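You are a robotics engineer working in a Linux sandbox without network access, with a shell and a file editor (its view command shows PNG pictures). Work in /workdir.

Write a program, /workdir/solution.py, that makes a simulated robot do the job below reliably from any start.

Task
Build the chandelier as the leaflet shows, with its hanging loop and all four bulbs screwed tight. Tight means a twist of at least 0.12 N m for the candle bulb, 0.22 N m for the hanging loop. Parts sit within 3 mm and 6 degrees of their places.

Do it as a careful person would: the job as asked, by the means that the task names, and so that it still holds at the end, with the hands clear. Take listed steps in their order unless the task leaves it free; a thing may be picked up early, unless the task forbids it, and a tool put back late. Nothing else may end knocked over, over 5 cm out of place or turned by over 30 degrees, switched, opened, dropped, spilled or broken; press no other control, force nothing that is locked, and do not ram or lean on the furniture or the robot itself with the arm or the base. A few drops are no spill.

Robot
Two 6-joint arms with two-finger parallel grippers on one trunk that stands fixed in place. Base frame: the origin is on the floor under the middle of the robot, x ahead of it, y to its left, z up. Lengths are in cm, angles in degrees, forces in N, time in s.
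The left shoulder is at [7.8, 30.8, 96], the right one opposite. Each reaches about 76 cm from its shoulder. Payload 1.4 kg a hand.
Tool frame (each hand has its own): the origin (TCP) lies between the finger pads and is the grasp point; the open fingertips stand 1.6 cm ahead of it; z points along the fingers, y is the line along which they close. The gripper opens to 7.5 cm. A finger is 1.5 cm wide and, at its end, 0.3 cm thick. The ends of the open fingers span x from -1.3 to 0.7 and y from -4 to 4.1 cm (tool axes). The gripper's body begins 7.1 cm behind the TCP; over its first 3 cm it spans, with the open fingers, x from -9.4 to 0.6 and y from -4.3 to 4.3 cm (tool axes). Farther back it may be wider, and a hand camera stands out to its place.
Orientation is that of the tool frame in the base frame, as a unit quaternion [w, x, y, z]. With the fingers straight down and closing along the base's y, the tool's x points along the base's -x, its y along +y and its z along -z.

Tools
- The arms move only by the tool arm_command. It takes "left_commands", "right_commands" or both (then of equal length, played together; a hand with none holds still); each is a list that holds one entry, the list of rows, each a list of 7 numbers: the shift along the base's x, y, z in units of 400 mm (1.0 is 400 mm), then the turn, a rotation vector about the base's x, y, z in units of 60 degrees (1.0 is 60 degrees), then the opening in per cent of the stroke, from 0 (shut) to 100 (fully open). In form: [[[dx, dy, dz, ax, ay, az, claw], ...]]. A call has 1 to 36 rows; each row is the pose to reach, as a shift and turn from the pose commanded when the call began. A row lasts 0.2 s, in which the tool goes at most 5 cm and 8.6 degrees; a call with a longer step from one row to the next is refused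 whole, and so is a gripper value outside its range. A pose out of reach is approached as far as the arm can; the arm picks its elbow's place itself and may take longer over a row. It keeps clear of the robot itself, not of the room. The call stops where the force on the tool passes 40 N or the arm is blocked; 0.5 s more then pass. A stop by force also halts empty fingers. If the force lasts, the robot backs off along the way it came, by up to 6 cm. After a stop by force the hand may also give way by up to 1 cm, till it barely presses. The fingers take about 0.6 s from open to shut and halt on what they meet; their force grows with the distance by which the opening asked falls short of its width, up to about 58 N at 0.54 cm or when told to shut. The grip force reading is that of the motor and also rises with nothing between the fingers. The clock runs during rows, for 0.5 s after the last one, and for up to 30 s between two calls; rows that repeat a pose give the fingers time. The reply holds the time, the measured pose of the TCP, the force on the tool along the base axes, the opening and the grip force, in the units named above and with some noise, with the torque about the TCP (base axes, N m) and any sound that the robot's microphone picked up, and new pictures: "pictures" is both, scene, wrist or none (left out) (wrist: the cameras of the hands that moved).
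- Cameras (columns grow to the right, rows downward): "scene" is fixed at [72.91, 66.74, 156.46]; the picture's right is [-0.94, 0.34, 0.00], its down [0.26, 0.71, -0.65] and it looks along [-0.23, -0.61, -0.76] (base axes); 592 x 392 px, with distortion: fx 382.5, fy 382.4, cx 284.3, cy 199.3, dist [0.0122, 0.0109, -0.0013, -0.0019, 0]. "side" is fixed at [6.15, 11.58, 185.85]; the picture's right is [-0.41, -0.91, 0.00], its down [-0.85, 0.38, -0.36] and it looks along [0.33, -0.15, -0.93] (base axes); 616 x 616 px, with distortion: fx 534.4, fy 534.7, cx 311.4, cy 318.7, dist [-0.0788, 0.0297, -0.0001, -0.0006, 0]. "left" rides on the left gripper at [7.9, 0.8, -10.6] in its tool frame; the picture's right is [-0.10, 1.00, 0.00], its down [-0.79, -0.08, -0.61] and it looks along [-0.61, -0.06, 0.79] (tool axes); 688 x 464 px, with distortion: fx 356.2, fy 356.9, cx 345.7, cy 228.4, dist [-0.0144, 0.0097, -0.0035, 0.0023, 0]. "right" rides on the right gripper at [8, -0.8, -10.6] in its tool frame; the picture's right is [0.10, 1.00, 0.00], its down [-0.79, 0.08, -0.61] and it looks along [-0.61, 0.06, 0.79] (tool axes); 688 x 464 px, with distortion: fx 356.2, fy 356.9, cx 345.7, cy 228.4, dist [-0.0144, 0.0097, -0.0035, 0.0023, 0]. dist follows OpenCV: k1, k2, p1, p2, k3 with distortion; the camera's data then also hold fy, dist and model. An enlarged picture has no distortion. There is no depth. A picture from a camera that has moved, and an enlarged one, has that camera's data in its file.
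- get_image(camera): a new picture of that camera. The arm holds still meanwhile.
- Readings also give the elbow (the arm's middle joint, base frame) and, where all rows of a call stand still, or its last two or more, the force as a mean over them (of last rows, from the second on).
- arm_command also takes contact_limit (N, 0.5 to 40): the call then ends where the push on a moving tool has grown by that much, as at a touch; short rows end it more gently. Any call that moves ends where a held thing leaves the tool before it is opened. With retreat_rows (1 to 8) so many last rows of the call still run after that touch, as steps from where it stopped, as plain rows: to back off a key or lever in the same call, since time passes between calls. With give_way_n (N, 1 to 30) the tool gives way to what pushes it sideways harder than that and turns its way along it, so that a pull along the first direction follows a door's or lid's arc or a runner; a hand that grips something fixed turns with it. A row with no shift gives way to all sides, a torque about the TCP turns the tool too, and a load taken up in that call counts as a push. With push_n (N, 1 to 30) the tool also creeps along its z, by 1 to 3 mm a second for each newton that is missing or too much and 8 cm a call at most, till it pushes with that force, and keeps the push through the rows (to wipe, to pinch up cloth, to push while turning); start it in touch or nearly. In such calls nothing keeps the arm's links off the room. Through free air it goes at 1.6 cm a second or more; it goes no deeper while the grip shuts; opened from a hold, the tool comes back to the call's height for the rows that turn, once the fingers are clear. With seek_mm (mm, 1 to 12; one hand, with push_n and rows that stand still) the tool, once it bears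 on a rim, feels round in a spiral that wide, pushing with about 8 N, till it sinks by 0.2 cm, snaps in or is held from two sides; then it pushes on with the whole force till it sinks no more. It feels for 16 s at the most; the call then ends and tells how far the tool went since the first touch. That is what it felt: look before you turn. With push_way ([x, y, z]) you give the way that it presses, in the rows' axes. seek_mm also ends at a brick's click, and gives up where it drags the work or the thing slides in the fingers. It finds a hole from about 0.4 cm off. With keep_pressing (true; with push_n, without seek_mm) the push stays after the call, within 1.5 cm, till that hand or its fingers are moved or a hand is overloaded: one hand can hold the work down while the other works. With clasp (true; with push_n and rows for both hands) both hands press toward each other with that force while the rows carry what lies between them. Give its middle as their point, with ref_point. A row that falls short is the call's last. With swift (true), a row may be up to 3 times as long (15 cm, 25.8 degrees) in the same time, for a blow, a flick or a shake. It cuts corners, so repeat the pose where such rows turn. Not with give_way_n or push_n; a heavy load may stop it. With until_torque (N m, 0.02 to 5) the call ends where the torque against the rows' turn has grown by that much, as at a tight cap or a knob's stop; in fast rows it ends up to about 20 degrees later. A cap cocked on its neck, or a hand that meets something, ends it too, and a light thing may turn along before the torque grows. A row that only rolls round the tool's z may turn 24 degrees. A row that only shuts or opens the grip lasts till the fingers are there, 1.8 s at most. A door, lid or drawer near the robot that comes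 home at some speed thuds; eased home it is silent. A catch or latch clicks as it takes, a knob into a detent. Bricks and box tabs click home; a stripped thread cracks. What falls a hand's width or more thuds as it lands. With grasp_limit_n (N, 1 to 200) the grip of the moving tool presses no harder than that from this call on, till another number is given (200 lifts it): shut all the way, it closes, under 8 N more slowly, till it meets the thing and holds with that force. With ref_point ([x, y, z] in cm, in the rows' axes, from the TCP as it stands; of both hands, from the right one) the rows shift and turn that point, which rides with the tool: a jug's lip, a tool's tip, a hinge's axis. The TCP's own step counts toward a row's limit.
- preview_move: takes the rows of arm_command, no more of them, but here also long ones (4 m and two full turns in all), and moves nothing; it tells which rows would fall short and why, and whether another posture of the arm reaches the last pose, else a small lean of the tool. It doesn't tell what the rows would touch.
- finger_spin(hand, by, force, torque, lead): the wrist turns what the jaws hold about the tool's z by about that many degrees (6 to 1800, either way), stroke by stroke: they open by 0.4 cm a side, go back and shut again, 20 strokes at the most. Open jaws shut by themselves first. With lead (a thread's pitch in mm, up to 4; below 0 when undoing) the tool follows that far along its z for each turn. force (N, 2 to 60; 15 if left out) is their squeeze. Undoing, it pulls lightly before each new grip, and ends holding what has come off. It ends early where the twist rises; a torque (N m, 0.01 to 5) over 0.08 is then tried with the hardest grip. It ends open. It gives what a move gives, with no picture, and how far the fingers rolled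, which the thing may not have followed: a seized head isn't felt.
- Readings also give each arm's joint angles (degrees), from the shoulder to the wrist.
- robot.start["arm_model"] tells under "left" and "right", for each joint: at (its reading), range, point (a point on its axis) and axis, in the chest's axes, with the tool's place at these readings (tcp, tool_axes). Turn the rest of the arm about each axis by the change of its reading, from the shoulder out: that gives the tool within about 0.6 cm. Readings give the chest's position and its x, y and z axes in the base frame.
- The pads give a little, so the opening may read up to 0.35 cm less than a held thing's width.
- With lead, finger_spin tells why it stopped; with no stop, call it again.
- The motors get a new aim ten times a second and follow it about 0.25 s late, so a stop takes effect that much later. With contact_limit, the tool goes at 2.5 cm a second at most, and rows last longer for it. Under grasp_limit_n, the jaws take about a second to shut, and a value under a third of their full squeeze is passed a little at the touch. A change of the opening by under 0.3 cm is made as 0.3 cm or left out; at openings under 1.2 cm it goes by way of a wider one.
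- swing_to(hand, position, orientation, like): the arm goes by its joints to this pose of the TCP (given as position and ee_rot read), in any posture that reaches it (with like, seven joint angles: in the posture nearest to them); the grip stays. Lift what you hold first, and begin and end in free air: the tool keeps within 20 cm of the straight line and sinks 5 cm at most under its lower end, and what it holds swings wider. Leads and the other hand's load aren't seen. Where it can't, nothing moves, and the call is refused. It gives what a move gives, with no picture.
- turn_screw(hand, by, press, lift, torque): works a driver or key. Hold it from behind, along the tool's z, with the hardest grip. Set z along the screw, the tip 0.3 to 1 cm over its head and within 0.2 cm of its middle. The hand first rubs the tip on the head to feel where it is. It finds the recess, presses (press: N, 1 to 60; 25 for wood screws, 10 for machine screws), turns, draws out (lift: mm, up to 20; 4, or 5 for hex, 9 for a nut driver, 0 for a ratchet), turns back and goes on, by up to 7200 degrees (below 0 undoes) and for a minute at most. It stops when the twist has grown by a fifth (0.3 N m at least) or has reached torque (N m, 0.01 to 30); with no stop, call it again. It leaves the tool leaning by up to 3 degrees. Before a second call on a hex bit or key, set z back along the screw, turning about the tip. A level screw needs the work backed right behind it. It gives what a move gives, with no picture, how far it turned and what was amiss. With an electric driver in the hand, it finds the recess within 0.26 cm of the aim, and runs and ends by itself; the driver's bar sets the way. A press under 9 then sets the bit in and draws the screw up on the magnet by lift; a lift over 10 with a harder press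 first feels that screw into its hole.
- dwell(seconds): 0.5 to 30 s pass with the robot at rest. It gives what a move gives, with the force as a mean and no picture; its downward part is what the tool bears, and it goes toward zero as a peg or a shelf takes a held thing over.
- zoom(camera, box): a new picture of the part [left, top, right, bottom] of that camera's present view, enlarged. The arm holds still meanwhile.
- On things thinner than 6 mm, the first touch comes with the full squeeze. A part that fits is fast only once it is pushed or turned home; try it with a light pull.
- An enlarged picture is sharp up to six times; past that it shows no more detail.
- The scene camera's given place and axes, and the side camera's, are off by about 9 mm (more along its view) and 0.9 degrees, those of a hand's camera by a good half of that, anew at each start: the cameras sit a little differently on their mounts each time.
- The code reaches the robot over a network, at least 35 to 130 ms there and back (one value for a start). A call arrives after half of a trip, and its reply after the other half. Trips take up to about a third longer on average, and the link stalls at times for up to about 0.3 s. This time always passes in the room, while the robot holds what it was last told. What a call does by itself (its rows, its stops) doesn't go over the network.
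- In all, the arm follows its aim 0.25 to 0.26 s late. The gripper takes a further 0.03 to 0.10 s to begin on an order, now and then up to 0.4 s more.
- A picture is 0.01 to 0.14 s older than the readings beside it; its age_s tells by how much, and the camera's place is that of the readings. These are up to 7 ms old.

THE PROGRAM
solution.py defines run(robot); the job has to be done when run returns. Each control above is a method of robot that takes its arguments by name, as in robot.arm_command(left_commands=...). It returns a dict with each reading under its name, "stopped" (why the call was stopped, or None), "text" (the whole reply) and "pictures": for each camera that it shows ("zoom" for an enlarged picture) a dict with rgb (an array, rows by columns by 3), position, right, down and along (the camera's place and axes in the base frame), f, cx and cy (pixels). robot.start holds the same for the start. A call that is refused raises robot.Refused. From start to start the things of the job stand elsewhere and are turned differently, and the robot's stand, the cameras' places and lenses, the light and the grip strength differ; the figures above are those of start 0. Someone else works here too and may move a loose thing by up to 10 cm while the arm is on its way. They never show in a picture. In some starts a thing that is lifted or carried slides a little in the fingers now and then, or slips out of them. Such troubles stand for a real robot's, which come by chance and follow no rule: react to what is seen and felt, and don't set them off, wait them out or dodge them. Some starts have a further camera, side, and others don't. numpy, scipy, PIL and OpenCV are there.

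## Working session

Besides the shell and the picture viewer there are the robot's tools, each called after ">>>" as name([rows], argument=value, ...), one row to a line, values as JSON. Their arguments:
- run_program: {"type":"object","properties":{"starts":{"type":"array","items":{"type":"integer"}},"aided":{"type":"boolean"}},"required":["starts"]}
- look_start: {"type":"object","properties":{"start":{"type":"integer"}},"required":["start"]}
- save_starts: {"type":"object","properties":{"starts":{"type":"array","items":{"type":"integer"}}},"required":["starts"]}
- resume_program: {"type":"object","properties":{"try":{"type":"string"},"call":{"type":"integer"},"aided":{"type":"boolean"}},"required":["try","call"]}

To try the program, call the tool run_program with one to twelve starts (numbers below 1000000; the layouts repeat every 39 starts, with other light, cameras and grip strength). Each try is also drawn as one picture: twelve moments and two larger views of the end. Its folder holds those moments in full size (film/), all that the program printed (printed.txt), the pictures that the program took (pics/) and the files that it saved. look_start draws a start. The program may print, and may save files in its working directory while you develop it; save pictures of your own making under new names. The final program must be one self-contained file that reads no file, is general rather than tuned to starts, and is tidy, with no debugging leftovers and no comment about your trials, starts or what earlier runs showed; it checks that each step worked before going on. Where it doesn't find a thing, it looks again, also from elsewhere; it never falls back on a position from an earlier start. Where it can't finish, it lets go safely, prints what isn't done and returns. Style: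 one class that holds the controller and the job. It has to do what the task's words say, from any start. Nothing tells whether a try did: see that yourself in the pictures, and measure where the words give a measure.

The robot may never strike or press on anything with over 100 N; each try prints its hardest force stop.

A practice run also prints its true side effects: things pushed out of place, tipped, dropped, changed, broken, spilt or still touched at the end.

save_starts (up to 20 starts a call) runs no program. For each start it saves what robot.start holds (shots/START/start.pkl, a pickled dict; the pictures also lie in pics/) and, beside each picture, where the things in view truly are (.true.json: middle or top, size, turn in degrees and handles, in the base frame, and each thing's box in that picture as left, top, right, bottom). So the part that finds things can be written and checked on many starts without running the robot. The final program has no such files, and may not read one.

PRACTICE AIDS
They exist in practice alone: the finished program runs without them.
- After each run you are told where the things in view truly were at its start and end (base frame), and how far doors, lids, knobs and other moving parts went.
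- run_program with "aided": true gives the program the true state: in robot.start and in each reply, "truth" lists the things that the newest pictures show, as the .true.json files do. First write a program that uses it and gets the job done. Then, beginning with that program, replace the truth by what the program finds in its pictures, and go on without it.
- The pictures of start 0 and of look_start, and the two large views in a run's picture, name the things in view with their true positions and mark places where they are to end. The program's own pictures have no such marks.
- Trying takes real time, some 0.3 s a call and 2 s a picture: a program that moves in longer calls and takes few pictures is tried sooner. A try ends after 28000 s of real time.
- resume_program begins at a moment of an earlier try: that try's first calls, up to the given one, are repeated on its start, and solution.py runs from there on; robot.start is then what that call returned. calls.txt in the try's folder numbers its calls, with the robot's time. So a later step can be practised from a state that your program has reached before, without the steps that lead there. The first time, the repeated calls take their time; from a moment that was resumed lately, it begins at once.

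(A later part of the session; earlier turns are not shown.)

```bash
cd /workdir; wc -l src/*; cat src/k_skills.py
```

```text
    85 src/a_geom.py
   189 src/b_shape.py
   215 src/c_see.py
   127 src/d_arm.py
   179 src/e_parts.py
   271 src/f_map.py
   131 src/g_room.py
   179 src/h_control.py
   227 src/i_look.py
   233 src/j_plan.py
   292 src/k_skills.py
   148 src/l_job.py
  2276 total
    # ------------------------------------------------------------ handling

    def close_on(self, plan):
        """Go to a thing, see that it is still there, and close the fingers on it."""
        hand, item, arm = plan.hand, plan.item, self.arms[plan.hand]
        before = item.frame
        self.travel(hand, raised(before @ plan.grasp, hover_over(item)), plan.opening)
        if not self.sight_loose(self.look(hand), item):
            raise Setback(f"the {item.kind.name} is not where it was")
        if is_round(item.kind, item.frame):
            item.frame = pose(item.frame[:3, 3], before[:3, :3])
        change = gap(item.frame @ plan.grasp, before @ plan.grasp)
        if length(change[:3]) > 1.2 or length(change[3:]) > 8:
            raise Setback(f"the {item.kind.name} has moved")
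        goal = item.frame @ plan.grasp
        self.glide(hand, raised(goal, 1.5))
        self.glide(hand, goal, 0.5)
        miss = gap(self.tool(hand), goal)
        if length(miss[:2]) > 0.25 or miss[2] > 0.25:
            self.glide(hand, goal, 0.5)
        if self.tool(hand)[2, 3] > goal[2, 3] + 0.6:
            raise Setback(f"the fingers do not get down beside the {item.kind.name}")
        held = inverse(self.tool(hand)) @ item.frame
        if abs(self.grip(hand, 0.0, item.kind.squeeze) - grasps_of(item.kind).width + 0.1) > 0.45:
            self.grip(hand, plan.opening)
            raise Setback(f"the fingers have missed the {item.kind.name}")
        arm.item, arm.held = item, pose(-Y * carry(held, item.kind.grips[0][0])[1]) @ held

    def take(self, plan):
        """Pick a part up, and note how to put it back."""
        hand, item, place = plan.hand, plan.item, plan.item.seat
        self.close_on(plan)
        self.arms[hand].source = Record(hand=hand, item=item, grasp=plan.grasp, opening=plan.opening, goal=item.frame,
                                        holder=item.holder, seat=place, yaw=0.0, drop=0.0)
        item.holder = item.seat = None
        height = item.frame[2, 3] + hover_over(item) + 3.0 * (item.kind is ARM)
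        if place:
            place.part, place.done = None, False
            self.rock(hand, raised(item.frame, place.mouth + 0.4), NO_FORCE)
        self.rise(hand, height - item.frame[2, 3])

    def let_go(self, hand, widest=STROKE):
        """Open the fingers a little and rise clear of the thing."""
        arm = self.arms[hand]
        item, arm.item = arm.item, None
        self.grip(hand, min(widest, girth(item.kind, item.frame) + 1.2))
        self.rise(hand, hover_over(item))

    def set_down(self, plan):
        """Carry the held part to its goal on the table or in a holder."""
        hand, item = plan.hand, plan.item
        self.travel(hand, raised(plan.goal @ plan.grasp, 4.0))
        self.sight_held(hand, [self.look(hand)])
        goal = self.tool_for(hand, plan.goal)
        if np.isinf(self.stand_costs(hand, goal[None], (0, 2), grasps_of(item.kind).width, self.others(item), -0.3))[0]:
            goal = plan.goal @ plan.grasp
            goal = raised(goal, max(0, TABLE - carry(goal @ self.arms[hand].held, item.shape.skin)[:, 2].min()))
        self.glide(hand, raised(goal, 2.0 if plan.holder else 0.6))
        if plan.holder:
            self.rock(hand, plan.goal)
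        else:
            self.glide(hand, raised(goal, -0.15), 0.25, force=-0.8 * Z)
        item.frame, item.holder = plan.goal, plan.holder
        try:
            self.let_go(hand, plan.opening)
        finally:
            item.frame = plan.goal
        self.sight_loose(self.look(hand), item)

    def tool_for(self, hand, frame):
        """The tool's pose that puts the held thing at a pose; a round one may be turned about its own axis."""
        arm = self.arms[hand]
        tool = frame @ inverse(arm.held)
        if arm.item.kind is ARM or arm.item.kind.period and not is_upright(frame):
            return tool
        now = self.tool(hand) @ arm.held
        return pose(frame[:3, 3], swing(now[:3, 2], frame[:3, 2]) @ now[:3, :3]) @ inverse(arm.held)

    def slide_hub(self, plan):
        """Slide the hub over the table with the hand taking about half of its weight."""
        hand, arm = plan.hand, self.arms[plan.hand]
        self.close_on(plan)
        goal = plan.goal @ inverse(arm.held)
        pull = 6 * Z + 2 * unit(gap(goal, self.tool(hand))[:3] * (1, 1, 0))
        try:
            self.follow(hand, [self.joints(hand)], 6 * Z, 0.6)
            for _ in range(3):
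                self.glide(hand, goal, 1.0, force=pull, stride=1.2)
                miss = gap(goal, self.tool(hand))[:3] * (1, 1, 0)
                if length(miss) < 0.7:
                    break
                pull = 6 * Z + pull * (1, 1, 0) * 0.6 + np.minimum(1.5 * length(miss), 3) * unit(miss)
        finally:
            arm.item = None
            self.hub.frame = pose(np.r_[self.hub.frame[:2, 3], TABLE], turn(Z * heading(self.hub.frame[:3, 0])))
            self.release(hand, 4.0)
        self.rise(hand, 6.0)
        self.find_chandelier()

    def rake(self, item):
        """Draw a part that is out of reach nearer, with the shut fingers pressed on its top."""
        plan = self.choose_rake(item)
        if np.isinf(plan.cost):
            raise Setback(f"no hand can move the {item.kind.name}")
        hand, before = plan.hand, middle_of(item)
        self.travel(hand, raised(plan.tool, 3.0), 0.0)
        self.glide(hand, plan.tool, 0.5)
        try:
            self.glide(hand, raised(plan.tool, -0.3), 0.2, force=-2 * Z)
            self.glide(hand, pose(plan.pull - 0.3 * Z) @ plan.tool, 0.4, force=0.3 * plan.pull - 2 * Z)
        finally:
            item.frame = pose((gap(self.tool(hand), plan.tool)[:3]) * (1, 1, 0)) @ item.frame
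        self.rise(hand, 5.0)
        view = self.look_at(middle_of(item), 26)
        if view and self.sight_loose(view, item) and length(middle_of(item) - before) < 1.0:
            raise Setback(f"the {item.kind.name} has not come nearer")

    def aim_at(self, hand, place):
        """Look at the held part and its seat together. Returns the seat's pose as this hand sees it."""
        item, base = self.arms[hand].item, self.base_of(place)
        mouth = carry(raised(self.seat_pose(place), place.mouth), place.kind.tip)
        views = [self.look(hand), self.look(hand, (mouth + middle_of(item)) / 2, 6.5 if place.kind is ARM else 5.0)]
        if not self.sight_held(hand, views):
            raise Setback(f"the {item.kind.name} does not sit in the hand as it should")
        frame = self.sight_base(views, base, mouth)
        if frame is None:
            self.seats_in_doubt = True
            raise Setback(f"the seat of the {item.kind.name} is not where it was")
        return pose((frame @ place.frame)[:3, 3], turn(Z * heading(frame[:3, 0])) @ place.frame[:3, :3])

    def tipped(self, hand, frame, lean, shift):
        """The tool's pose that puts the held part at a pose, leant about its tip by a vector (degrees) and shifted."""
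        tip = carry(frame, self.arms[hand].item.kind.tip)
        return pose(tip + shift, turn(np.cross(Z, lean))) @ pose(-tip) @ self.tool_for(hand, frame)

    def tip_from(self, hand, frame):
        """How far the held part's tip is from where it would be with the part at a pose."""
        item = self.arms[hand].item
        return carry(item.frame, item.kind.tip) - carry(frame, item.kind.tip)

    def best_way(self, hand, mouth, ways, costs):
        """The way across a mouth along which the hand sweeps the held part best, and the part's lean for it."""
        item = self.arms[hand].item
        leans = ways * (TIPPING if item.kind.peg else -TIPPING)
        tools = np.array([self.tipped(hand, mouth, lean, 0.5 * Z) for lean in leans])
        best = self.stand_costs(hand, tools, [0], grasps_of(item.kind).width, self.others(item), -0.5, costs).argmin()
        return ways[best], leans[best]

    def touch_down(self, hand, mouth, way, lean, short, depth):
        """Set the leant part on the mouth of its seat, short of the middle. Returns the height of its tip there."""
        for _ in range(3):
            self.glide(hand, self.tipped(hand, mouth, lean, 0.5 * Z - short * way), 0.3)
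            self.glide(hand, self.tipped(hand, mouth, lean, -depth * Z - short * way), 0.2, force=-1.2 * Z)
            touch = self.tip_from(hand, mouth)
            if abs(touch @ np.cross(Z, way)) < 0.15 and abs(touch @ way + short) < 0.2:
                break
        return touch[2]

    def feel_in(self, hand, place, attempt):
        """Tip the held part, set it on the mouth of its seat short of the middle, and sweep it on while righting it.

        Its low edge dips in and so leads it to the middle. Returns the seat's pose if the part has sunk in."""
        mouth = raised(self.aim_at(hand, place), place.mouth)
        outward = unit((mouth[:3, 3] - foot(hand)) * (1, 1, 0))
        ways = about(2, np.arange(45, 360, 90)) @ mouth[:3, 0] if place.kind is ARM else about(2, YAWS[::3]) @ outward
        way, lean = self.best_way(hand, mouth, ways, 3 * np.abs(ways @ outward) + attempt * self.random.uniform(0, 2, len(ways)))
        self.glide(hand, self.tipped(hand, mouth, lean, Z - 0.25 * way), 0.6)
        mouth = raised(self.aim_at(hand, place), place.mouth)
        self.touch_down(hand, mouth, way, lean, 0.25, 0.2)
        leant, ahead, depth, push = (np.interp(range(16), (0, 5, 12, 15), values) for values in SWEEP)
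        tools = np.array([self.tipped(hand, mouth, a * lean, b * way - c * Z) for a, b, c in zip(leant, ahead, depth)])
        self.follow(hand, self.readings(hand, tools), push[:, None] * way - 1.2 * Z)
        end = self.tip_from(hand, mouth)
        if end[2] < -0.45 and length(end[:2]) < 0.45:
            return pose(end * (1, 1, 0) - place.mouth * Z) @ mouth
        return None

    def feel_socket(self, hand, place, attempt):
        """Set the held bulb's pin on the rim of its socket and move it across, step by step, till it drops in.

        The bulb hides the socket, so the hand looks from further back. It moves along its line of sight,
        where its aim is least sure. Returns the seat's pose if the pin has sunk in."""
        over = self.tool_for(hand, raised(self.seat_pose(place), place.mouth + HOVER))
        ahead, backs = unit(np.cross(over[:3, 1], Z)), np.array([0.0, 1.5, 2.5, 3.5])
        ahead *= np.copysign(1, ahead @ over[:3, :3] @ (0.3, 0, 1))
        lookouts = poses(over[:3, 3] - np.outer(backs, ahead), over[:3, :3])
        others = self.others(self.arms[hand].item)
        self.glide(hand, lookouts[self.stand_costs(hand, lookouts, [0], 3.4, others, costs=-2 * backs).argmin()], 0.8)
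        mouth = raised(self.aim_at(hand, place), place.mouth)
        mouth = pose((0.0, 0.0, 0.25, -0.25, 0.0)[attempt] * np.cross(Z, ahead)) @ mouth
        way, lean = self.best_way(hand, mouth, np.array([ahead, -ahead]), np.roll((0.0, 5.0), attempt))
        rim = self.touch_down(hand, mouth, way, lean, 0.6, 0.45)
        for along in (-0.25, 0.0, 0.25, 0.55):
            self.glide(hand, self.tipped(hand, mouth, lean, along * way + (rim - 0.3) * Z), 0.1, force=0.8 * way - 1.2 * Z)
            tip = self.tip_from(hand, mouth)
            if tip[2] < rim - 0.22:
                break
        upright = self.tipped(hand, mouth, 0 * lean, tip * (1, 1, 0) + (rim - 0.8) * Z)
        self.glide(hand, upright, 0.1, force=-1.2 * Z)
        end = self.tip_from(hand, mouth)
        if rim > -0.5 and end[2] < rim - 0.36 and length(end[:2]) < 0.8:
            return pose(end * (1, 1, 0) - place.mouth * Z) @ mouth
        return None

    def rock(self, hand, frame, force=-2.5 * Z):
        """Take the held part up or down to a pose, rocking it less and less so that it does not bind."""
        height = self.tip_from(hand, frame)[2]
        shares = np.linspace(1, 0, 20)
        leans = about(2, 1080 * shares) @ X * 2.0 * np.minimum(2 * shares, 1)[:, None]
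        tools = [self.tipped(hand, frame, lean, height * max(2 * share - 1, 0) * Z) for lean, share in zip(leans, shares)]
        self.follow(hand, self.readings(hand, np.array(tools)), force)

    def lower(self, hand, place, goal):
        """Take a part that has entered its seat on down to a pose. Returns whether it may be let go there."""
        if not place.thread and place.kind is not ARM:
            self.glide(hand, self.tool_for(hand, goal), 0.8, force=-0.5 * Z)
        for _ in range(2):
            if self.tip_from(hand, goal)[2] > 0.4:
                self.rock(hand, goal)
        miss = self.tip_from(hand, goal)
        return miss[2] < 0.6 and length(miss[:2]) < 0.6 if place.kind is ARM else miss[2] < 0.6 + place.mouth / 2

    def insert(self, plan):
        """Bring the held part to its seat and let it go there."""
        hand, place, item = plan.hand, plan.seat, plan.item
        turned = pose(axes=turn(Z * plan.yaw))
        self.travel(hand, raised(self.seat_pose(place) @ turned @ plan.grasp, place.mouth + HOVER))
        for attempt in range(5):
            frame = (self.feel_socket if place.kind is BULB else self.feel_in)(hand, place, attempt)
            if frame is not None and self.lower(hand, place, raised(frame, plan.drop)):
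                break
            self.draw_back(hand)
        else:
            raise Setback(f"the {place.kind.name} does not go onto its seat")
        axes = frame[:3, :3] if place.kind is ARM else turn(Z * heading(item.frame[:3, 0]))
        self.follow(hand, [self.joints(hand)], -0.5 * Z, 0.3)
        try:
            self.let_go(hand)
        finally:
            item.frame = pose(self.seat_pose(place)[:3, 3] + plan.drop * bool(place.thread) * Z, axes)
            item.seat, place.part, place.turned = place, item, 0.0

    def twist(self, hand):
        """The torque (N m) that holds the hand back in a clockwise turn, beyond its own friction."""
        return self.state[hand + "_torque"][2] - WRIST_DRAG

    def circle(self, plan, item, yaw, force=None):
        """Take the hand round the axis of a standing part to a yaw."""
        yaws = np.linspace(plan.yaw, yaw, int(abs(yaw - plan.yaw) / 7) + 2)[1:]
        tools, plan.yaw = turning_tools(item.kind, item.frame, yaws, plan.tilt), yaw
        self.follow(plan.hand, readings_for(plan.hand, tools, self.arms[plan.hand].errors), force)

    def stroke(self, plan, item):
        """Grip a part on its thread and turn it as far as the hand can. Returns whether it has got tight.

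        As it comes home the steps get smaller, and the hand presses so that the table holds the chandelier."""
        hand, place, thread = plan.hand, item.seat, item.seat.thread
        floor = self.seat_pose(place)[2, 3]
        try:
            if self.grip(hand, 0.0, thread.squeeze) < item.kind.grips[0][2] - 0.8:
                raise Setback(f"the fingers have missed the {item.kind.name}")
            while plan.yaw > plan.low:
                step = min(plan.yaw - plan.low, 4 if plan.firm else np.clip(thread.home - 60 - place.turned, 10, 65))
                sink = np.clip(item.frame[2, 3] - floor, 0, step / 360 * thread.pitch)
                item.frame = raised(spun(item.frame, item.frame[:3, 3], -step), -sink)
                place.turned += step
                self.circle(plan, item, plan.yaw - step, -(50 if plan.firm else 25) * thread.twist * Z)
                twist = self.twist(hand)
                plan.firm = plan.firm + 1 if twist > 0.11 else 0
                if plan.firm > 1 and twist > thread.twist + max(0.06, 0.28 - 0.04 * plan.firm):
                    return True
            return False
        finally:
            self.release(hand, plan.opening)

    def screw(self, item):
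        """Turn a part that stands on its thread, stroke by stroke. Returns whether it has got tight."""
        plan, place = self.choose_strokes(item.kind, item.frame, self.others(item)), item.seat
        if np.isinf(plan.cost):
            raise Setback(f"no hand can turn the {item.kind.name}")
        plan.yaw, plan.firm, limit, tight = plan.entry, 0, place.turned + 2100, False
        self.travel(plan.hand, raised(turning_tools(item.kind, item.frame, plan.yaw, plan.tilt), 4.5), plan.opening)
        if self.height_of(self.look(plan.hand), item) is None and self.setbacks < 2:
            raise Setback(f"the {item.kind.name} does not show on its thread")
        self.glide(plan.hand, turning_tools(item.kind, item.frame, plan.yaw, plan.tilt), 0.8)
        while not tight and place.turned < limit:
            start = plan.high - ((plan.high - heading(item.frame[:3, 0])) % 180 if item.kind.period else 0)
            self.circle(plan, item, start if start > plan.low + 15 else plan.high)
            tight = self.stroke(plan, item)
        self.circle(plan, item, plan.entry)
        self.rise(plan.hand, 5.5)
        return tight
```

```bash
cd /workdir; cat src/h_control.py src/i_look.py src/l_job.py
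```

```text
# ---------------------------------------------------------------- the job

SURVEY = np.array([(9, 13, 99, 52, 51, 105), (-8, 26, 89, 74, 36, 70), (-23, 29, 73, 77, 51, 99), (-21, 29, 65, 71, 78, 109),
                   (21, 41, 40, 77, 101, 107), (26, 34, 63, 52, 92, -80), (32, -2, 122, 53, 141, -85),
                   (74, 0, 116, 79, 129, -74), (8, -24, 131, 58, 130, -103), (-21, 12, 85, 67, 112, -50)], float)
MARGIN, FLIGHT, HOVER = 2.4, 8.5, 2.0
TIPPING, WRIST_DRAG = 7.0, 0.11
# A sweep into a seat at four moments: the share of the tipping, the way ahead and the depth (cm), and the push (N).
SWEEP = ((1.0, 1.0, 0.0, 0.0), (-0.2, 0.1, 0.05, 0.0), (0.2, 0.3, 0.6, 0.7), (0.3, 1.8, 1.0, 0.0))
NO_FORCE = np.zeros(3)


class Setback(Exception):
    """A step has not worked and has to be planned anew."""


class Builder:
    """Controls the two arms and builds the chandelier with them."""

    def __init__(self, robot):
        self.robot, self.state = robot, dict(robot.start)
        self.random = np.random.default_rng(0)
        self.arms = {hand: Record(errors=ERROR_MEAN.copy(), aimed=self.read(hand), sides=np.zeros(6), play=0.0,
                                  opening=self.state[hand + "_opening"], item=None, held=None, source=None,
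                                  parked=False, clear=0.0, trunk=trunk_for(hand),
                                  lens=view_of(robot.start["pictures"][hand]))
                     for hand in SIDE}
        self.table = Record(near=0.0, right=-56.0, left=56.0, top=TABLE + 14)
        self.things, self.hub, self.site, self.steps = [], None, None, leaflet_steps()
        self.setbacks, self.seats_in_doubt = 0, False

    # ------------------------------------------------------------ moving

    def call(self, control, **arguments):
        try:
            reply = getattr(self.robot, control)(**arguments)
        except self.robot.Refused as refusal:
            raise Setback(f"a call was refused: {refusal}") from refusal
        self.state.update({name: value for name, value in reply.items() if name != "pictures"})
        return reply

    def read(self, hand):
        w, x, y, z = self.state[hand + "_ee_rot"]
        return pose(self.state[hand + "_position"], Rotation.from_quat([x, y, z, w]).as_matrix())

    def joints(self, hand):
        return joints_for(hand, self.read(hand))

    def tool(self, hand):
        return true_tool(hand, self.joints(hand), self.arms[hand].errors, self.arms[hand].play)

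    def send(self, hand, tools, **options):
        """Command a list of poses, one a row. Returns why the arm was stopped, if it was."""
        arm = self.arms[hand]
        arm.parked, claw = False, float(np.clip(100 * arm.opening / STROKE, 0, 100))
        for first in range(0, len(tools), 36):
            part = tools[first:first + 36]
            rows = [[*(gap(tool, arm.aimed) / ([40] * 3 + [60] * 3)).tolist(), claw] for tool in part]
            stopped = self.call("arm_command", **{hand + "_commands": [rows]}, **options)["stopped"]
            arm.aimed = self.read(hand) if stopped or "seek_mm" in options else part[-1]
            if arm.item:
                arm.item.frame = self.tool(hand) @ arm.held
            if stopped:
                return stopped
        return None

    def follow(self, hand, path, force=None, stride=4.7, hold=0, **options):
        """Take the joints along a path, in free air or with the held thing's tip exerting a force (N)."""
        arm, path = self.arms[hand], np.array(path)
        start = last = self.joints(hand)
        sides = []
        for joints in path:
            moving = np.abs(joints - last) > 0.04
            arm.sides, last = np.where(moving, np.sign(joints - last), arm.sides), np.where(moving, joints, last)
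            sides.append(arm.sides)
        loads = [(np.zeros(3), NO_FORCE if force is None else force)]
        if arm.item:
            sort = arm.item.kind
            loads = [(carry(arm.held, sort.tip), loads[0][1]), (carry(arm.held, sort.shape.middle), sort.weight * Z)]
        tools = [arm.aimed]
        for tool in links(hand, joint_commands(hand, path, np.array(sides), loads))[3]:
            step = gap(tool, tools[-1])
            count = int(max(length(step[:3]) / stride, length(step[3:]) / 8.3)) + 1
            tools += [nudge(tools[-1], step * (k + 1) / count) for k in range(count)]
        stopped = self.send(hand, tools[1:] + tools[-1:] * hold, **options)
        slews = np.r_[start[0], path[:-2, 0] if not stopped else (), self.joints(hand)[0]]
        for change in np.diff(slews):
            arm.play = float(np.clip(arm.play + change / arm.errors[14], -1, 1))
        if stopped and not options:
            raise Setback(f"the {hand} arm was stopped: {stopped}")
        if force is None:
            miss = gap(self.read(hand), links(hand, path[-1])[3])
            arm.aimed = nudge(arm.aimed, 0.35 * miss / max(1, length(miss[:3])))
        return stopped

    def readings(self, hand, tools):
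        """Joint readings for true tool poses that are passed in this order."""
        arm = self.arms[hand]
        change = readings_for(hand, tools[-1], arm.errors, arm.play)[0] - self.joints(hand)[0]
        path = readings_for(hand, tools, arm.errors, np.sign(change) if abs(change) > 0.1 else arm.play)
        if joint_room(path).min() < min(-1.5, joint_room(self.joints(hand)) - 0.5):
            raise Setback(f"the {hand} arm cannot reach its aim")
        return path

    def glide(self, hand, goal, pace=1.5, **how):
        """Move the tool straight to a pose, by the pace (cm) a row, and ease it in there."""
        start = self.tool(hand)
        step = gap(goal, start)
        count = int(max(length(step[:3]) / pace, length(step[3:]) / 6)) + 1
        shares = np.r_[1:count, count - np.array([0.45, 0.12, 0])] / count
        return self.follow(hand, self.readings(hand, np.array([nudge(start, step * share) for share in shares])), **how)

    def rise(self, hand, height):
        """Lift the tool straight by the height, or as far as the arm reaches."""
        tools = np.array([raised(self.tool(hand), lift) for lift in np.linspace(height, 0, 12)[:-1]])
        reachable = joint_room(readings_for(hand, tools, self.arms[hand].errors)) > 0
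        if reachable.any():
            self.glide(hand, tools[reachable.argmax()])

    def draw_back(self, hand):
        """Rise again to the height from which the hand has come down."""
        height = self.arms[hand].clear - self.tool(hand)[2, 3]
        if height > 0.6:
            self.rise(hand, height)

    def grip(self, hand, opening, squeeze=200):
        self.arms[hand].opening = min(opening, STROKE)
        self.send(hand, [self.arms[hand].aimed], grasp_limit_n=squeeze)
        return self.state[hand + "_opening"]

    def release(self, hand, opening):
        """Take the strain off the arm and open the fingers."""
        with contextlib.suppress(Setback):
            self.follow(hand, [self.joints(hand)], NO_FORCE, 0.6)
        self.grip(hand, opening)

    def travel(self, hand, goal, opening=None):
        """Take an arm round everything to a pose or posture, with the other arm at rest."""
        arm = self.arms[hand]
        if goal is not PARK:
            self.park(OTHER[hand])
        start = self.joints(hand)
        goal = goal if np.ndim(goal) == 1 else self.readings(hand, goal[None])[0]
        now = self.state[hand + "_opening"]
        opening = arm.opening if opening is None else min(opening, STROKE)
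        balls = [hand_balls(now)] + ([hand_balls(opening)[:-len(BODY_BALLS)]] if abs(opening - now) > 0.5 and not arm.item else [])
        if arm.item:
            skin = carry(arm.held, arm.item.shape.skin)
            balls[1:] = [np.c_[skin, np.full(len(skin), 0.2)]]
        balls, obstacles, ends = np.vstack(balls), self.others(arm.item), np.array([start, goal])
        at_ends, places = self.rooms(hand, ends, balls, obstacles), links(hand, ends)[3][:, :3, 3]
        margins = np.r_[FLIGHT, np.full(at_ends.shape[1] - 1, MARGIN)]

        def free(joints, care):
            """The room that is needed grows with the distance from either end, and a load stays over the table."""
            tcp = links(hand, joints)[3][:, :3, 3]
            away = np.linalg.norm(tcp[:, None] - places, axis=2)[..., None]
            needed = np.minimum(at_ends, 0.7 * at_ends) - 0.1 + margins * care ** 2 * away / 20
            over_table = tcp[:, 0] > min(self.table.near + 5, places[:, 0].min() - 3) if arm.item else True
            return (self.rooms(hand, joints, balls, obstacles) > np.minimum(needed.min(1), care * margins)).all(1) & over_table

        for care in (1.0, 0.7, 0.4):
            way = find_way(hand, start, goal, functools.partial(free, care=care), self.random)
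            if way:
                break
        else:
            raise Setback(f"there is no free way for the {hand} arm")
        path = np.vstack([joint_steps(hand, one, other, 1.0) for one, other in zip([start] + way, way)])
        chosen = [0]
        while chosen[-1] < len(path) - 1:
            chosen.append(min(chosen[-1] + int(np.clip(min(chosen[-1] + 2, len(path) - chosen[-1]) / 2, 1, 4)), len(path) - 1))
        arm.opening, arm.clear = opening, 0.0
        self.follow(hand, path[chosen])
        arm.clear = self.tool(hand)[2, 3]

    def park(self, hand):
        if not self.arms[hand].parked:
            self.travel(hand, PARK)
            self.arms[hand].parked = True
    # ------------------------------------------------------------ looking

    def look(self, hand, at=None, half=5.0):
        """A view by a hand's camera: the whole picture, or an enlarged one that spans half (cm) round a point."""
        arm = self.arms[hand]
        if at is None:
            picture = self.call("get_image", camera=hand)["pictures"][hand]
        else:
            lens = arm.lens
            lens.frame = camera_pose(hand, self.joints(hand), arm.errors, arm.play)
            pixel, depth = project(lens, at)
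            span = lens.size * min(half * lens.f / depth / lens.size[1], 0.5)
            pixel = np.clip(pixel, span, lens.size - span)
            picture = self.call("zoom", camera=hand, box=[round(v) for v in np.r_[pixel - span, pixel + span]])["pictures"]["zoom"]
        view = view_of(picture)
        view.hand, view.play, view.opening = hand, arm.play, self.state[hand + "_opening"]
        view.joints, view.mount = joints_for(hand, view.frame @ inverse(MOUNT[hand])), nudge(MOUNT[hand], arm.errors[15:])
        view.frame = camera_pose(hand, view.joints, arm.errors, arm.play)
        block_view(view, self.things)
        return view

    def look_at(self, point, distance=30.0, hands=SIDE):
        """Take a camera to some place from which it sees a point from about this distance, and look."""
        choices = []
        for hand in hands:
            axes = aim(self.random.uniform(-180, 180, 300), self.random.uniform(-25, 55, 300))
            rays = axes @ unit([-0.31, 0, 0.95]) * distance * self.random.uniform(0.8, 1.3, (300, 1))
            tools = poses(point - rays - axes @ MOUNT[hand][:3, 3], axes)
            costs = self.stand_costs(hand, tools, [0], self.arms[hand].opening, self.things, 2.0)
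            costs += 6 * np.abs(unit(rays)[:, 2] + 0.88) + self.random.uniform(0, 1, 300) + self.arms[hand].parked
            choices.append((costs.min(), hand, tools[costs.argmin()]))
        cost, hand, tool = min(choices, key=lambda choice: choice[0])
        if np.isinf(cost):
            return None
        self.travel(hand, tool)
        return self.look(hand)

    def missing(self, sorts=AT_START):
        """The kinds of which not all are known."""
        return [sort for sort in sorts if sum(item.kind is sort for item in self.things) < sort.count]

    def search(self, views, sorts, least, centres=None, fallen=False):
        """Add the missing things of these kinds that the views show."""
        wanted = [(sort, rest) for sort in self.missing(sorts) for rest in sort.rests + sort.fallen * fallen]
        if centres is None:
            centres = list(itertools.product(np.arange(22, 80, TILE), np.arange(-64, 70, TILE)))
        for item in discover(views, self.things, wanted, centres, least) if wanted else ():
            if self.missing([item.kind]) and not self.off_table(item):
                self.things.append(item)

    def off_table(self, item):
        """Whether a thing lies past the table's edges, once these are known."""
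        x, y, _ = middle_of(item)
        return self.table.top == TABLE and (x < self.table.near - 1 or not self.table.right + 2 < y < self.table.left - 2)

    def weed(self, views):
        """Forget the things that the views do not bear out, and those that lie in a likelier one."""
        rate(views, self.things)
        kept = []
        for item in sorted(self.things, key=lambda item: -item.rating):
            if item.rating > 0.33 and not self.off_table(item) and all(overlap(item, other) < 0.8 for other in kept):
                kept.append(item)
        self.things = kept

    def comb(self, sorts, near, fallen=False):
        """Look all over the table, beginning near a point, till no thing of these kinds is missing."""
        xs = np.arange(self.table.near + 9, 75, 18)
        spots = [np.array([x, y, TABLE]) for x in xs for y in np.linspace(self.table.right + 10, self.table.left - 10, 6)]
        views = []
        for spot in [np.r_[near[:2], TABLE]] * 2 + sorted(spots, key=lambda spot: length(spot - near)):
            view = self.look_at(spot) if self.missing(sorts) else None
            if view:
                views = views[-1:] + [view]
                self.search([view], sorts, 0.48, fallen=fallen)
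                self.search(views, sorts, 0.4, [spot], fallen)
        return not self.missing(sorts)

    def survey(self):
        """Look over the table with both hands: this finds the things and tells the errors of the arms."""
        views, errors = [], {hand: arm.errors for hand, arm in self.arms.items()}
        covariance = {hand: np.diag(ERROR_SPREAD ** 2) for hand in SIDE}
        for hand, posture in itertools.product(SIDE, SURVEY):
            self.travel(hand, posture, 0.0)
            view = self.look(hand)
            slopes = camera_slopes(view, errors[hand])[1]
            register(view, self.things, slopes @ covariance[hand] @ slopes.T + np.diag((3 * SLACK) ** 2))
            views.append(view)
            for stage in range(2):
                trace(view, self.things, 7)
                covariance = adjust(views, self.things, errors)
                self.weed(views)
                if not stage:
                    self.search([view], AT_START, 0.48)
            view.maps.clear()
            self.arms[hand].errors = errors[hand]
        for play in (5, 0):
            for view in views:
                trace(view, self.things, play)
            adjust(views, self.things, errors)
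            for item in self.things if play else ():
                polish(views_of(views, item), item)
        for hand in SIDE:
            self.arms[hand].errors = errors[hand]
        self.table = table_bounds(views)
        self.weed(views)
        self.search(views, AT_START, 0.36)
        self.things += find_leaflet(views, self.things)
        self.comb(AT_START, np.array([40.0, 0.0, TABLE]))
        for full in [item for item in self.things if item.kind is FULL_RACK]:
            rack = thing(RACK, full.frame)
            self.things = [item for item in self.things if item is not full] + [rack]
            self.things += [thing(ARM, rack.frame @ place, rack) for place in RACK_PLACES]
        self.hub = next((item for item in self.things if item.kind is HUB), None)
        return True

    def forget(self, item):
        self.things = [other for other in self.things if other is not item]

    def sight_loose(self, view, item):
        """Bring a loose thing's place up to date from a view. Returns whether it is there; if not, it is looked for."""
        before = item.frame
        share = outline(view, item.shape, before, item).share
        polish([view], item, (1.0, 1.0, 0.1, 0.3, 0.3, 10.0), play=1.0)
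        if item.rating > 0.4 and item.sightings > min(0.25, 0.6 * share):
            return True
        item.frame = before
        if item.seat:
            self.seats_in_doubt = True
            return False
        self.forget(item)
        centres = [middle_of(item)[:2] + TILE * np.array(tile) for tile in itertools.product((-0.5, 0.5), repeat=2)]
        self.search([view], [item.kind], 0.42, centres, True)
        self.comb([item.kind], middle_of(item), True)
        return False

    def sight_held(self, hand, views):
        """Measure in some views how the hand holds its thing. Returns whether they show it."""
        arm = self.arms[hand]
        grip = np.array(arm.item.kind.grips[0][0], float)
        pivot = carry(arm.held, grip)
        inner = [Record(**{**vars(view), "frame": view.mount}) for view in views]
        for view in inner:
            block_view(view, [])
        rolls = np.outer((0, -5, 5) if arm.item.kind is BULB else (0,), np.cross(Y, arm.held[:3, 2]))
        for angles, play in (((0, -6, 6), 0.6), ((-40, -28, -16, 0, 16, 28, 40), 1.5)):
            starts = [pose(pivot, turn(Y * angle + roll)) @ pose(-pivot) @ arm.held for angle in angles for roll in rolls]
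            held, rating, _ = best_fit(inner, arm.item.shape, starts, IN_HAND, pivot=grip, play=play)
            if rating > 0.3:
                arm.held, arm.item.frame = held, self.tool(hand) @ held
                return True
        return False

    def group(self, base=None):
        """A base with all that sits on it; for the hub, the whole chandelier."""
        base = base or self.hub
        return [base] + [item for item in self.things if item.seat and (base is self.hub or self.base_of(item.seat) is base)]

    def base_of(self, place):
        return place.base.part if place.base else self.hub

    def sight_base(self, views, base, point, turns=(0,), play=0.8):
        """Measure in some views where the hub or an arm stands, most closely near a point.

        Returns its pose as these views have it, or None if they show that it is not there."""
        group, back = self.group(base), inverse(base.frame)
        whole = union(*[moved(item.shape, back @ item.frame) for item in group])
        for view in views:
            block_view(view, [item for item in self.things if not any(item is member for member in group)])
        frame, pivot, share = base.frame, carry(back, point), outline(views[0], whole, base.frame).share
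        if share > 0.12:
            starts = [spun(frame, point, angle) for angle in turns]
            fits = [best_fit(views, whole, starts, (0.6, 0.6, 0.15, 0.3, 0.3, 2.0), COARSE[2:] + FINE[3:], pivot=pivot, play=some)
                    for some in ((play,) if share > 0.4 or len(turns) > 1 else (play, 0.0))]
            frame, rating, _ = max(fits, key=lambda result: result[1])
            if rating < (0.33 if share > 0.5 or len(turns) > 1 else 0.14):
                return None
            level = pose(np.r_[carry(frame, pivot)[:2], point[2]], turn(Z * heading(frame[:3, 0]))) @ pose(-pivot)
            for item in group if rating > 0.33 else ():
                item.frame = level @ back @ item.frame
        for view in views:
            block_view(view, self.things)
        return fit(views, base.shape, frame, (0.06, 0.06, 0.04, 0.05, 0.05, 0.3), FINE[3:], base, pivot)

    def find_chandelier(self):
        """Look for the chandelier where it has got to, and then for each of its arms."""
        for play in (3.0, 6.0, 11.0, 11.0):
            view = self.look_at(self.hub.frame[:3, 3] + 4 * Z, 34)
            if view and self.sight_base([view], self.hub, self.hub.frame[:3, 3], np.arange(-45, 45, 5), play) is not None:
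                for place in (place for place in self.steps[0] if place.part):
                    self.sight_base([view], place.part, middle_of(place.part))
                return
        raise Setback("the chandelier is not where it stood")

    def height_of(self, view, item):
        """How far above its seat a view shows a part; None if it does not show it there."""
        place, base = item.seat, self.base_of(item.seat)
        item.seat = None
        frame = self.sight_base([view], base, middle_of(item))
        item.seat = place
        if frame is None:
            return None
        seated = pose((frame @ place.frame)[:3, 3], item.frame[:3, :3])
        starts = [raised(seated, lift) for lift in np.arange(0, min(place.mouth, 5.0), 0.5)]
        spread = (0.06, 0.06, 0.5, 1.0, 1.0, 2.0 if place.kind is ARM else 15.0)
        found, rating, share = best_fit([view], item.shape, starts, spread, FINE, item, pivot=np.zeros(3))
        if rating < 0.45 and place.kind is LOOP:
            starts = [spun(start, start[:3, 3], yaw) for start in starts for yaw in range(0, 180, 20)]
            found, rating, share = best_fit([view], item.shape, starts, spread, FINE, item, pivot=np.zeros(3))
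        if rating < 0.3 or share < 0.15:
            return None
        axes = turn(Z * heading(found[:3, 0]))
        item.frame = pose(self.seat_pose(place)[:3, 3] + found[:3, 3] - seated[:3, 3], axes)
        return found[2, 3] - seated[2, 3]

    def inspect(self, item, expected=0.0):
        """How far above its seat a part is. Unless the first look shows what is expected, more are taken."""
        heights = []
        for attempt in range(4):
            hand = min(SIDE, key=lambda hand: self.arms[hand].parked)
            view = self.look_at(middle_of(item), 24) if attempt else self.look(hand)
            height = self.height_of(view, item) if view else None
            heights += [] if height is None else [height]
            if len(heights) > 1 or heights and abs(heights[0] - expected) < 0.2:
                return min(heights, key=lambda height: abs(height - expected))
            if attempt == 1 and not heights:
                self.find_chandelier()
        return heights[0] if heights else None
    # ------------------------------------------------------------ the steps

    def set_aside(self, item, places, site, reserved=()):
        plan = self.choose_spot(item, places, site, reserved)
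        if np.isfinite(plan.cost):
            self.take(plan)
            self.set_down(plan)
            return
        view = self.look_at(middle_of(item), 26)
        if view and not self.sight_loose(view, item):
            raise Setback(f"the {item.kind.name} is not where it was")
        if np.isfinite(self.ease(item, self.others(item))):
            raise Setback(f"there is no better place for the {item.kind.name}")
        self.rake(item)

    def in_the_way(self, site, lane):
        """The loose parts that lie where the chandelier is to stand or pass, or that it would put out of reach."""
        whole, found = self.built(site), []
        for step in self.steps[1:]:
            then = self.built(site, step[0].kind)
            for item in (item for item in self.things if item.kind is step[0].kind):
                touches = max(overlap(item, other) for other in then + whole[:5] + lane) > -1.0
                if not touches and length(middle_of(item) - site[:3, 3]) < 28:
                    rest = [other for other in self.others(item) if other is not self.hub and other.kind is not ARM]
                    touches = self.ease(item, rest + then) > self.ease(item, rest) + 3.5
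                if touches:
                    found.append((item, step))
        return found

    def make_room(self):
        """One move toward a hub that stands at its site with nothing in the way. Returns whether all is ready."""
        if not self.comb([HUB, ARM], np.array([35.0, 0.0, TABLE])):
            raise Setback("the hub or an arm is not to be found")
        self.hub = next(item for item in self.things if item.kind is HUB)
        site = self.site = self.site if self.site and self.site.start is self.hub.frame else self.choose_site()
        if np.isinf(site.cost):
            raise Setback("there is no room to build the chandelier")
        count = 0 if site.stays else int(length(site.frame[:3, 3] - self.hub.frame[:3, 3]) / 2) + 2
        lane = [thing(HUB, pose(place)) for place in np.linspace(self.hub.frame[:3, 3], site.frame[:3, 3], count)[1:]]
        blocking = self.in_the_way(site.frame, lane)
        if blocking:
            costs = [self.ease(item, self.others(item)) + self.setbacks * self.random.uniform(0, 4) for item, _ in blocking]
            self.set_aside(*blocking[int(np.argmin(costs))], site.frame, lane)
        elif not site.stays:
            self.slide_hub(self.choose_slide(site.frame))
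        return site.stays and not blocking

    def loose(self, sort):
        return [item for item in self.things if item.kind is sort and not item.seat]

    def mount(self, step):
        """One move toward a finished step: fetch a part and fit it, or see a fitted one home. Returns whether all is done.

        An arm that no hand can turn far enough for its seat gets there by way of another seat."""
        sort = step[0].kind
        if self.seats_in_doubt:
            self.find_chandelier()
            self.seats_in_doubt = False
        if all(place.done or not place.part for place in step):
            if not self.loose(sort) and not self.comb([sort], self.hub.frame[:3, 3], True):
                raise Setback(f"the next {sort.name} is not to be found")
            empty, fitted = [place for place in step if not place.part], [place.part for place in step if place.part]
            plan = self.choose(self.loose(sort), empty)
            if sort is ARM and fitted and plan.cost > 10 + 3 * self.setbacks:
                plan = min(plan, self.choose(fitted, empty), key=lambda plan: plan.cost)
            if np.isinf(plan.cost):
                self.set_aside(plan.item, [plan.seat], self.hub.frame)
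                return False
            self.take(plan)
            self.insert(plan)
            plan.seat.effort = plan.cost + 3
        self.finish(next(place for place in step if place.part and not place.done))
        return all(place.done for place in step)

    def finish(self, place):
        """See that the part on a seat is there and home, and screw it tight if it has a thread."""
        item, name = place.part, place.kind.name
        height = self.inspect(item, item.frame[2, 3] - self.seat_pose(place)[2, 3])
        if height is None:
            self.forget(item)
            if self.comb([item.kind], middle_of(item), True):
                place.part = None
                raise Setback(f"the {name} has fallen off its seat")
            self.things.append(item)
        self.draw_back(min(SIDE, key=lambda hand: self.arms[hand].parked))
        place.tries += 1
        if place.thread:
            tight = self.screw(item)
            if not place.base:
                self.find_chandelier()
            height = self.inspect(item)
            if not tight and (height or 0) > 0.5:
                item.seat = place.part = None
            if not tight or (height or 0) > 0.3 and place.tries < 2:
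                raise Setback(f"the {name} is not tight on its seat")
        elif (height or 0) > 0.15 + 0.1 * place.tries and np.isfinite(self.ease(item, self.others(item))):
            item.seat = place.part = None
            raise Setback(f"the {name} has stuck above its place")
        place.done = True

    def recover(self):
        """Get the hands empty and clear: a held part goes back to where it was, and one that has fallen is looked for."""
        for hand, arm in self.arms.items():
            item = arm.item
            if item and self.grip(hand, 0.0, item.kind.squeeze) < 0.4:
                arm.item = None
                self.forget(item)
            self.draw_back(hand)
            if arm.item:
                (self.insert if arm.source.seat else self.set_down)(arm.source)
            elif item:
                self.comb([item.kind], middle_of(item), True)

    def persist(self, move, moves):
        """Repeat a move till it tells that its work is done, recovering from setbacks. Returns whether it has got there."""
        for _ in range(moves):
            try:
                self.recover()
                done, self.setbacks = move(), 0
                if done:
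                    return True
            except Setback as trouble:
                print(f"Setback: {trouble}.")
                self.setbacks += 1
                if self.setbacks > 6:
                    break
        return False

    def leave(self):
        """Put down what is still held and take the hands away."""
        self.recover()
        for hand in SIDE:
            self.park(hand)
        return True

    def build(self):
        going = self.hub or self.persist(self.survey, 3)
        going = going and (any(place.part for place in self.steps[0]) or self.persist(self.make_room, 24))
        for step in self.steps:
            going = going and (all(place.done for place in step) or self.persist(functools.partial(self.mount, step), 20))
        self.setbacks = 0
        self.persist(self.leave, 4)
        undone = [place.kind.name for step in self.steps for place in step if not place.done]
        print(f"Not fitted: {', '.join(undone)}." if undone else "The chandelier is built.")


def run(robot):
    Builder(robot).build()
```

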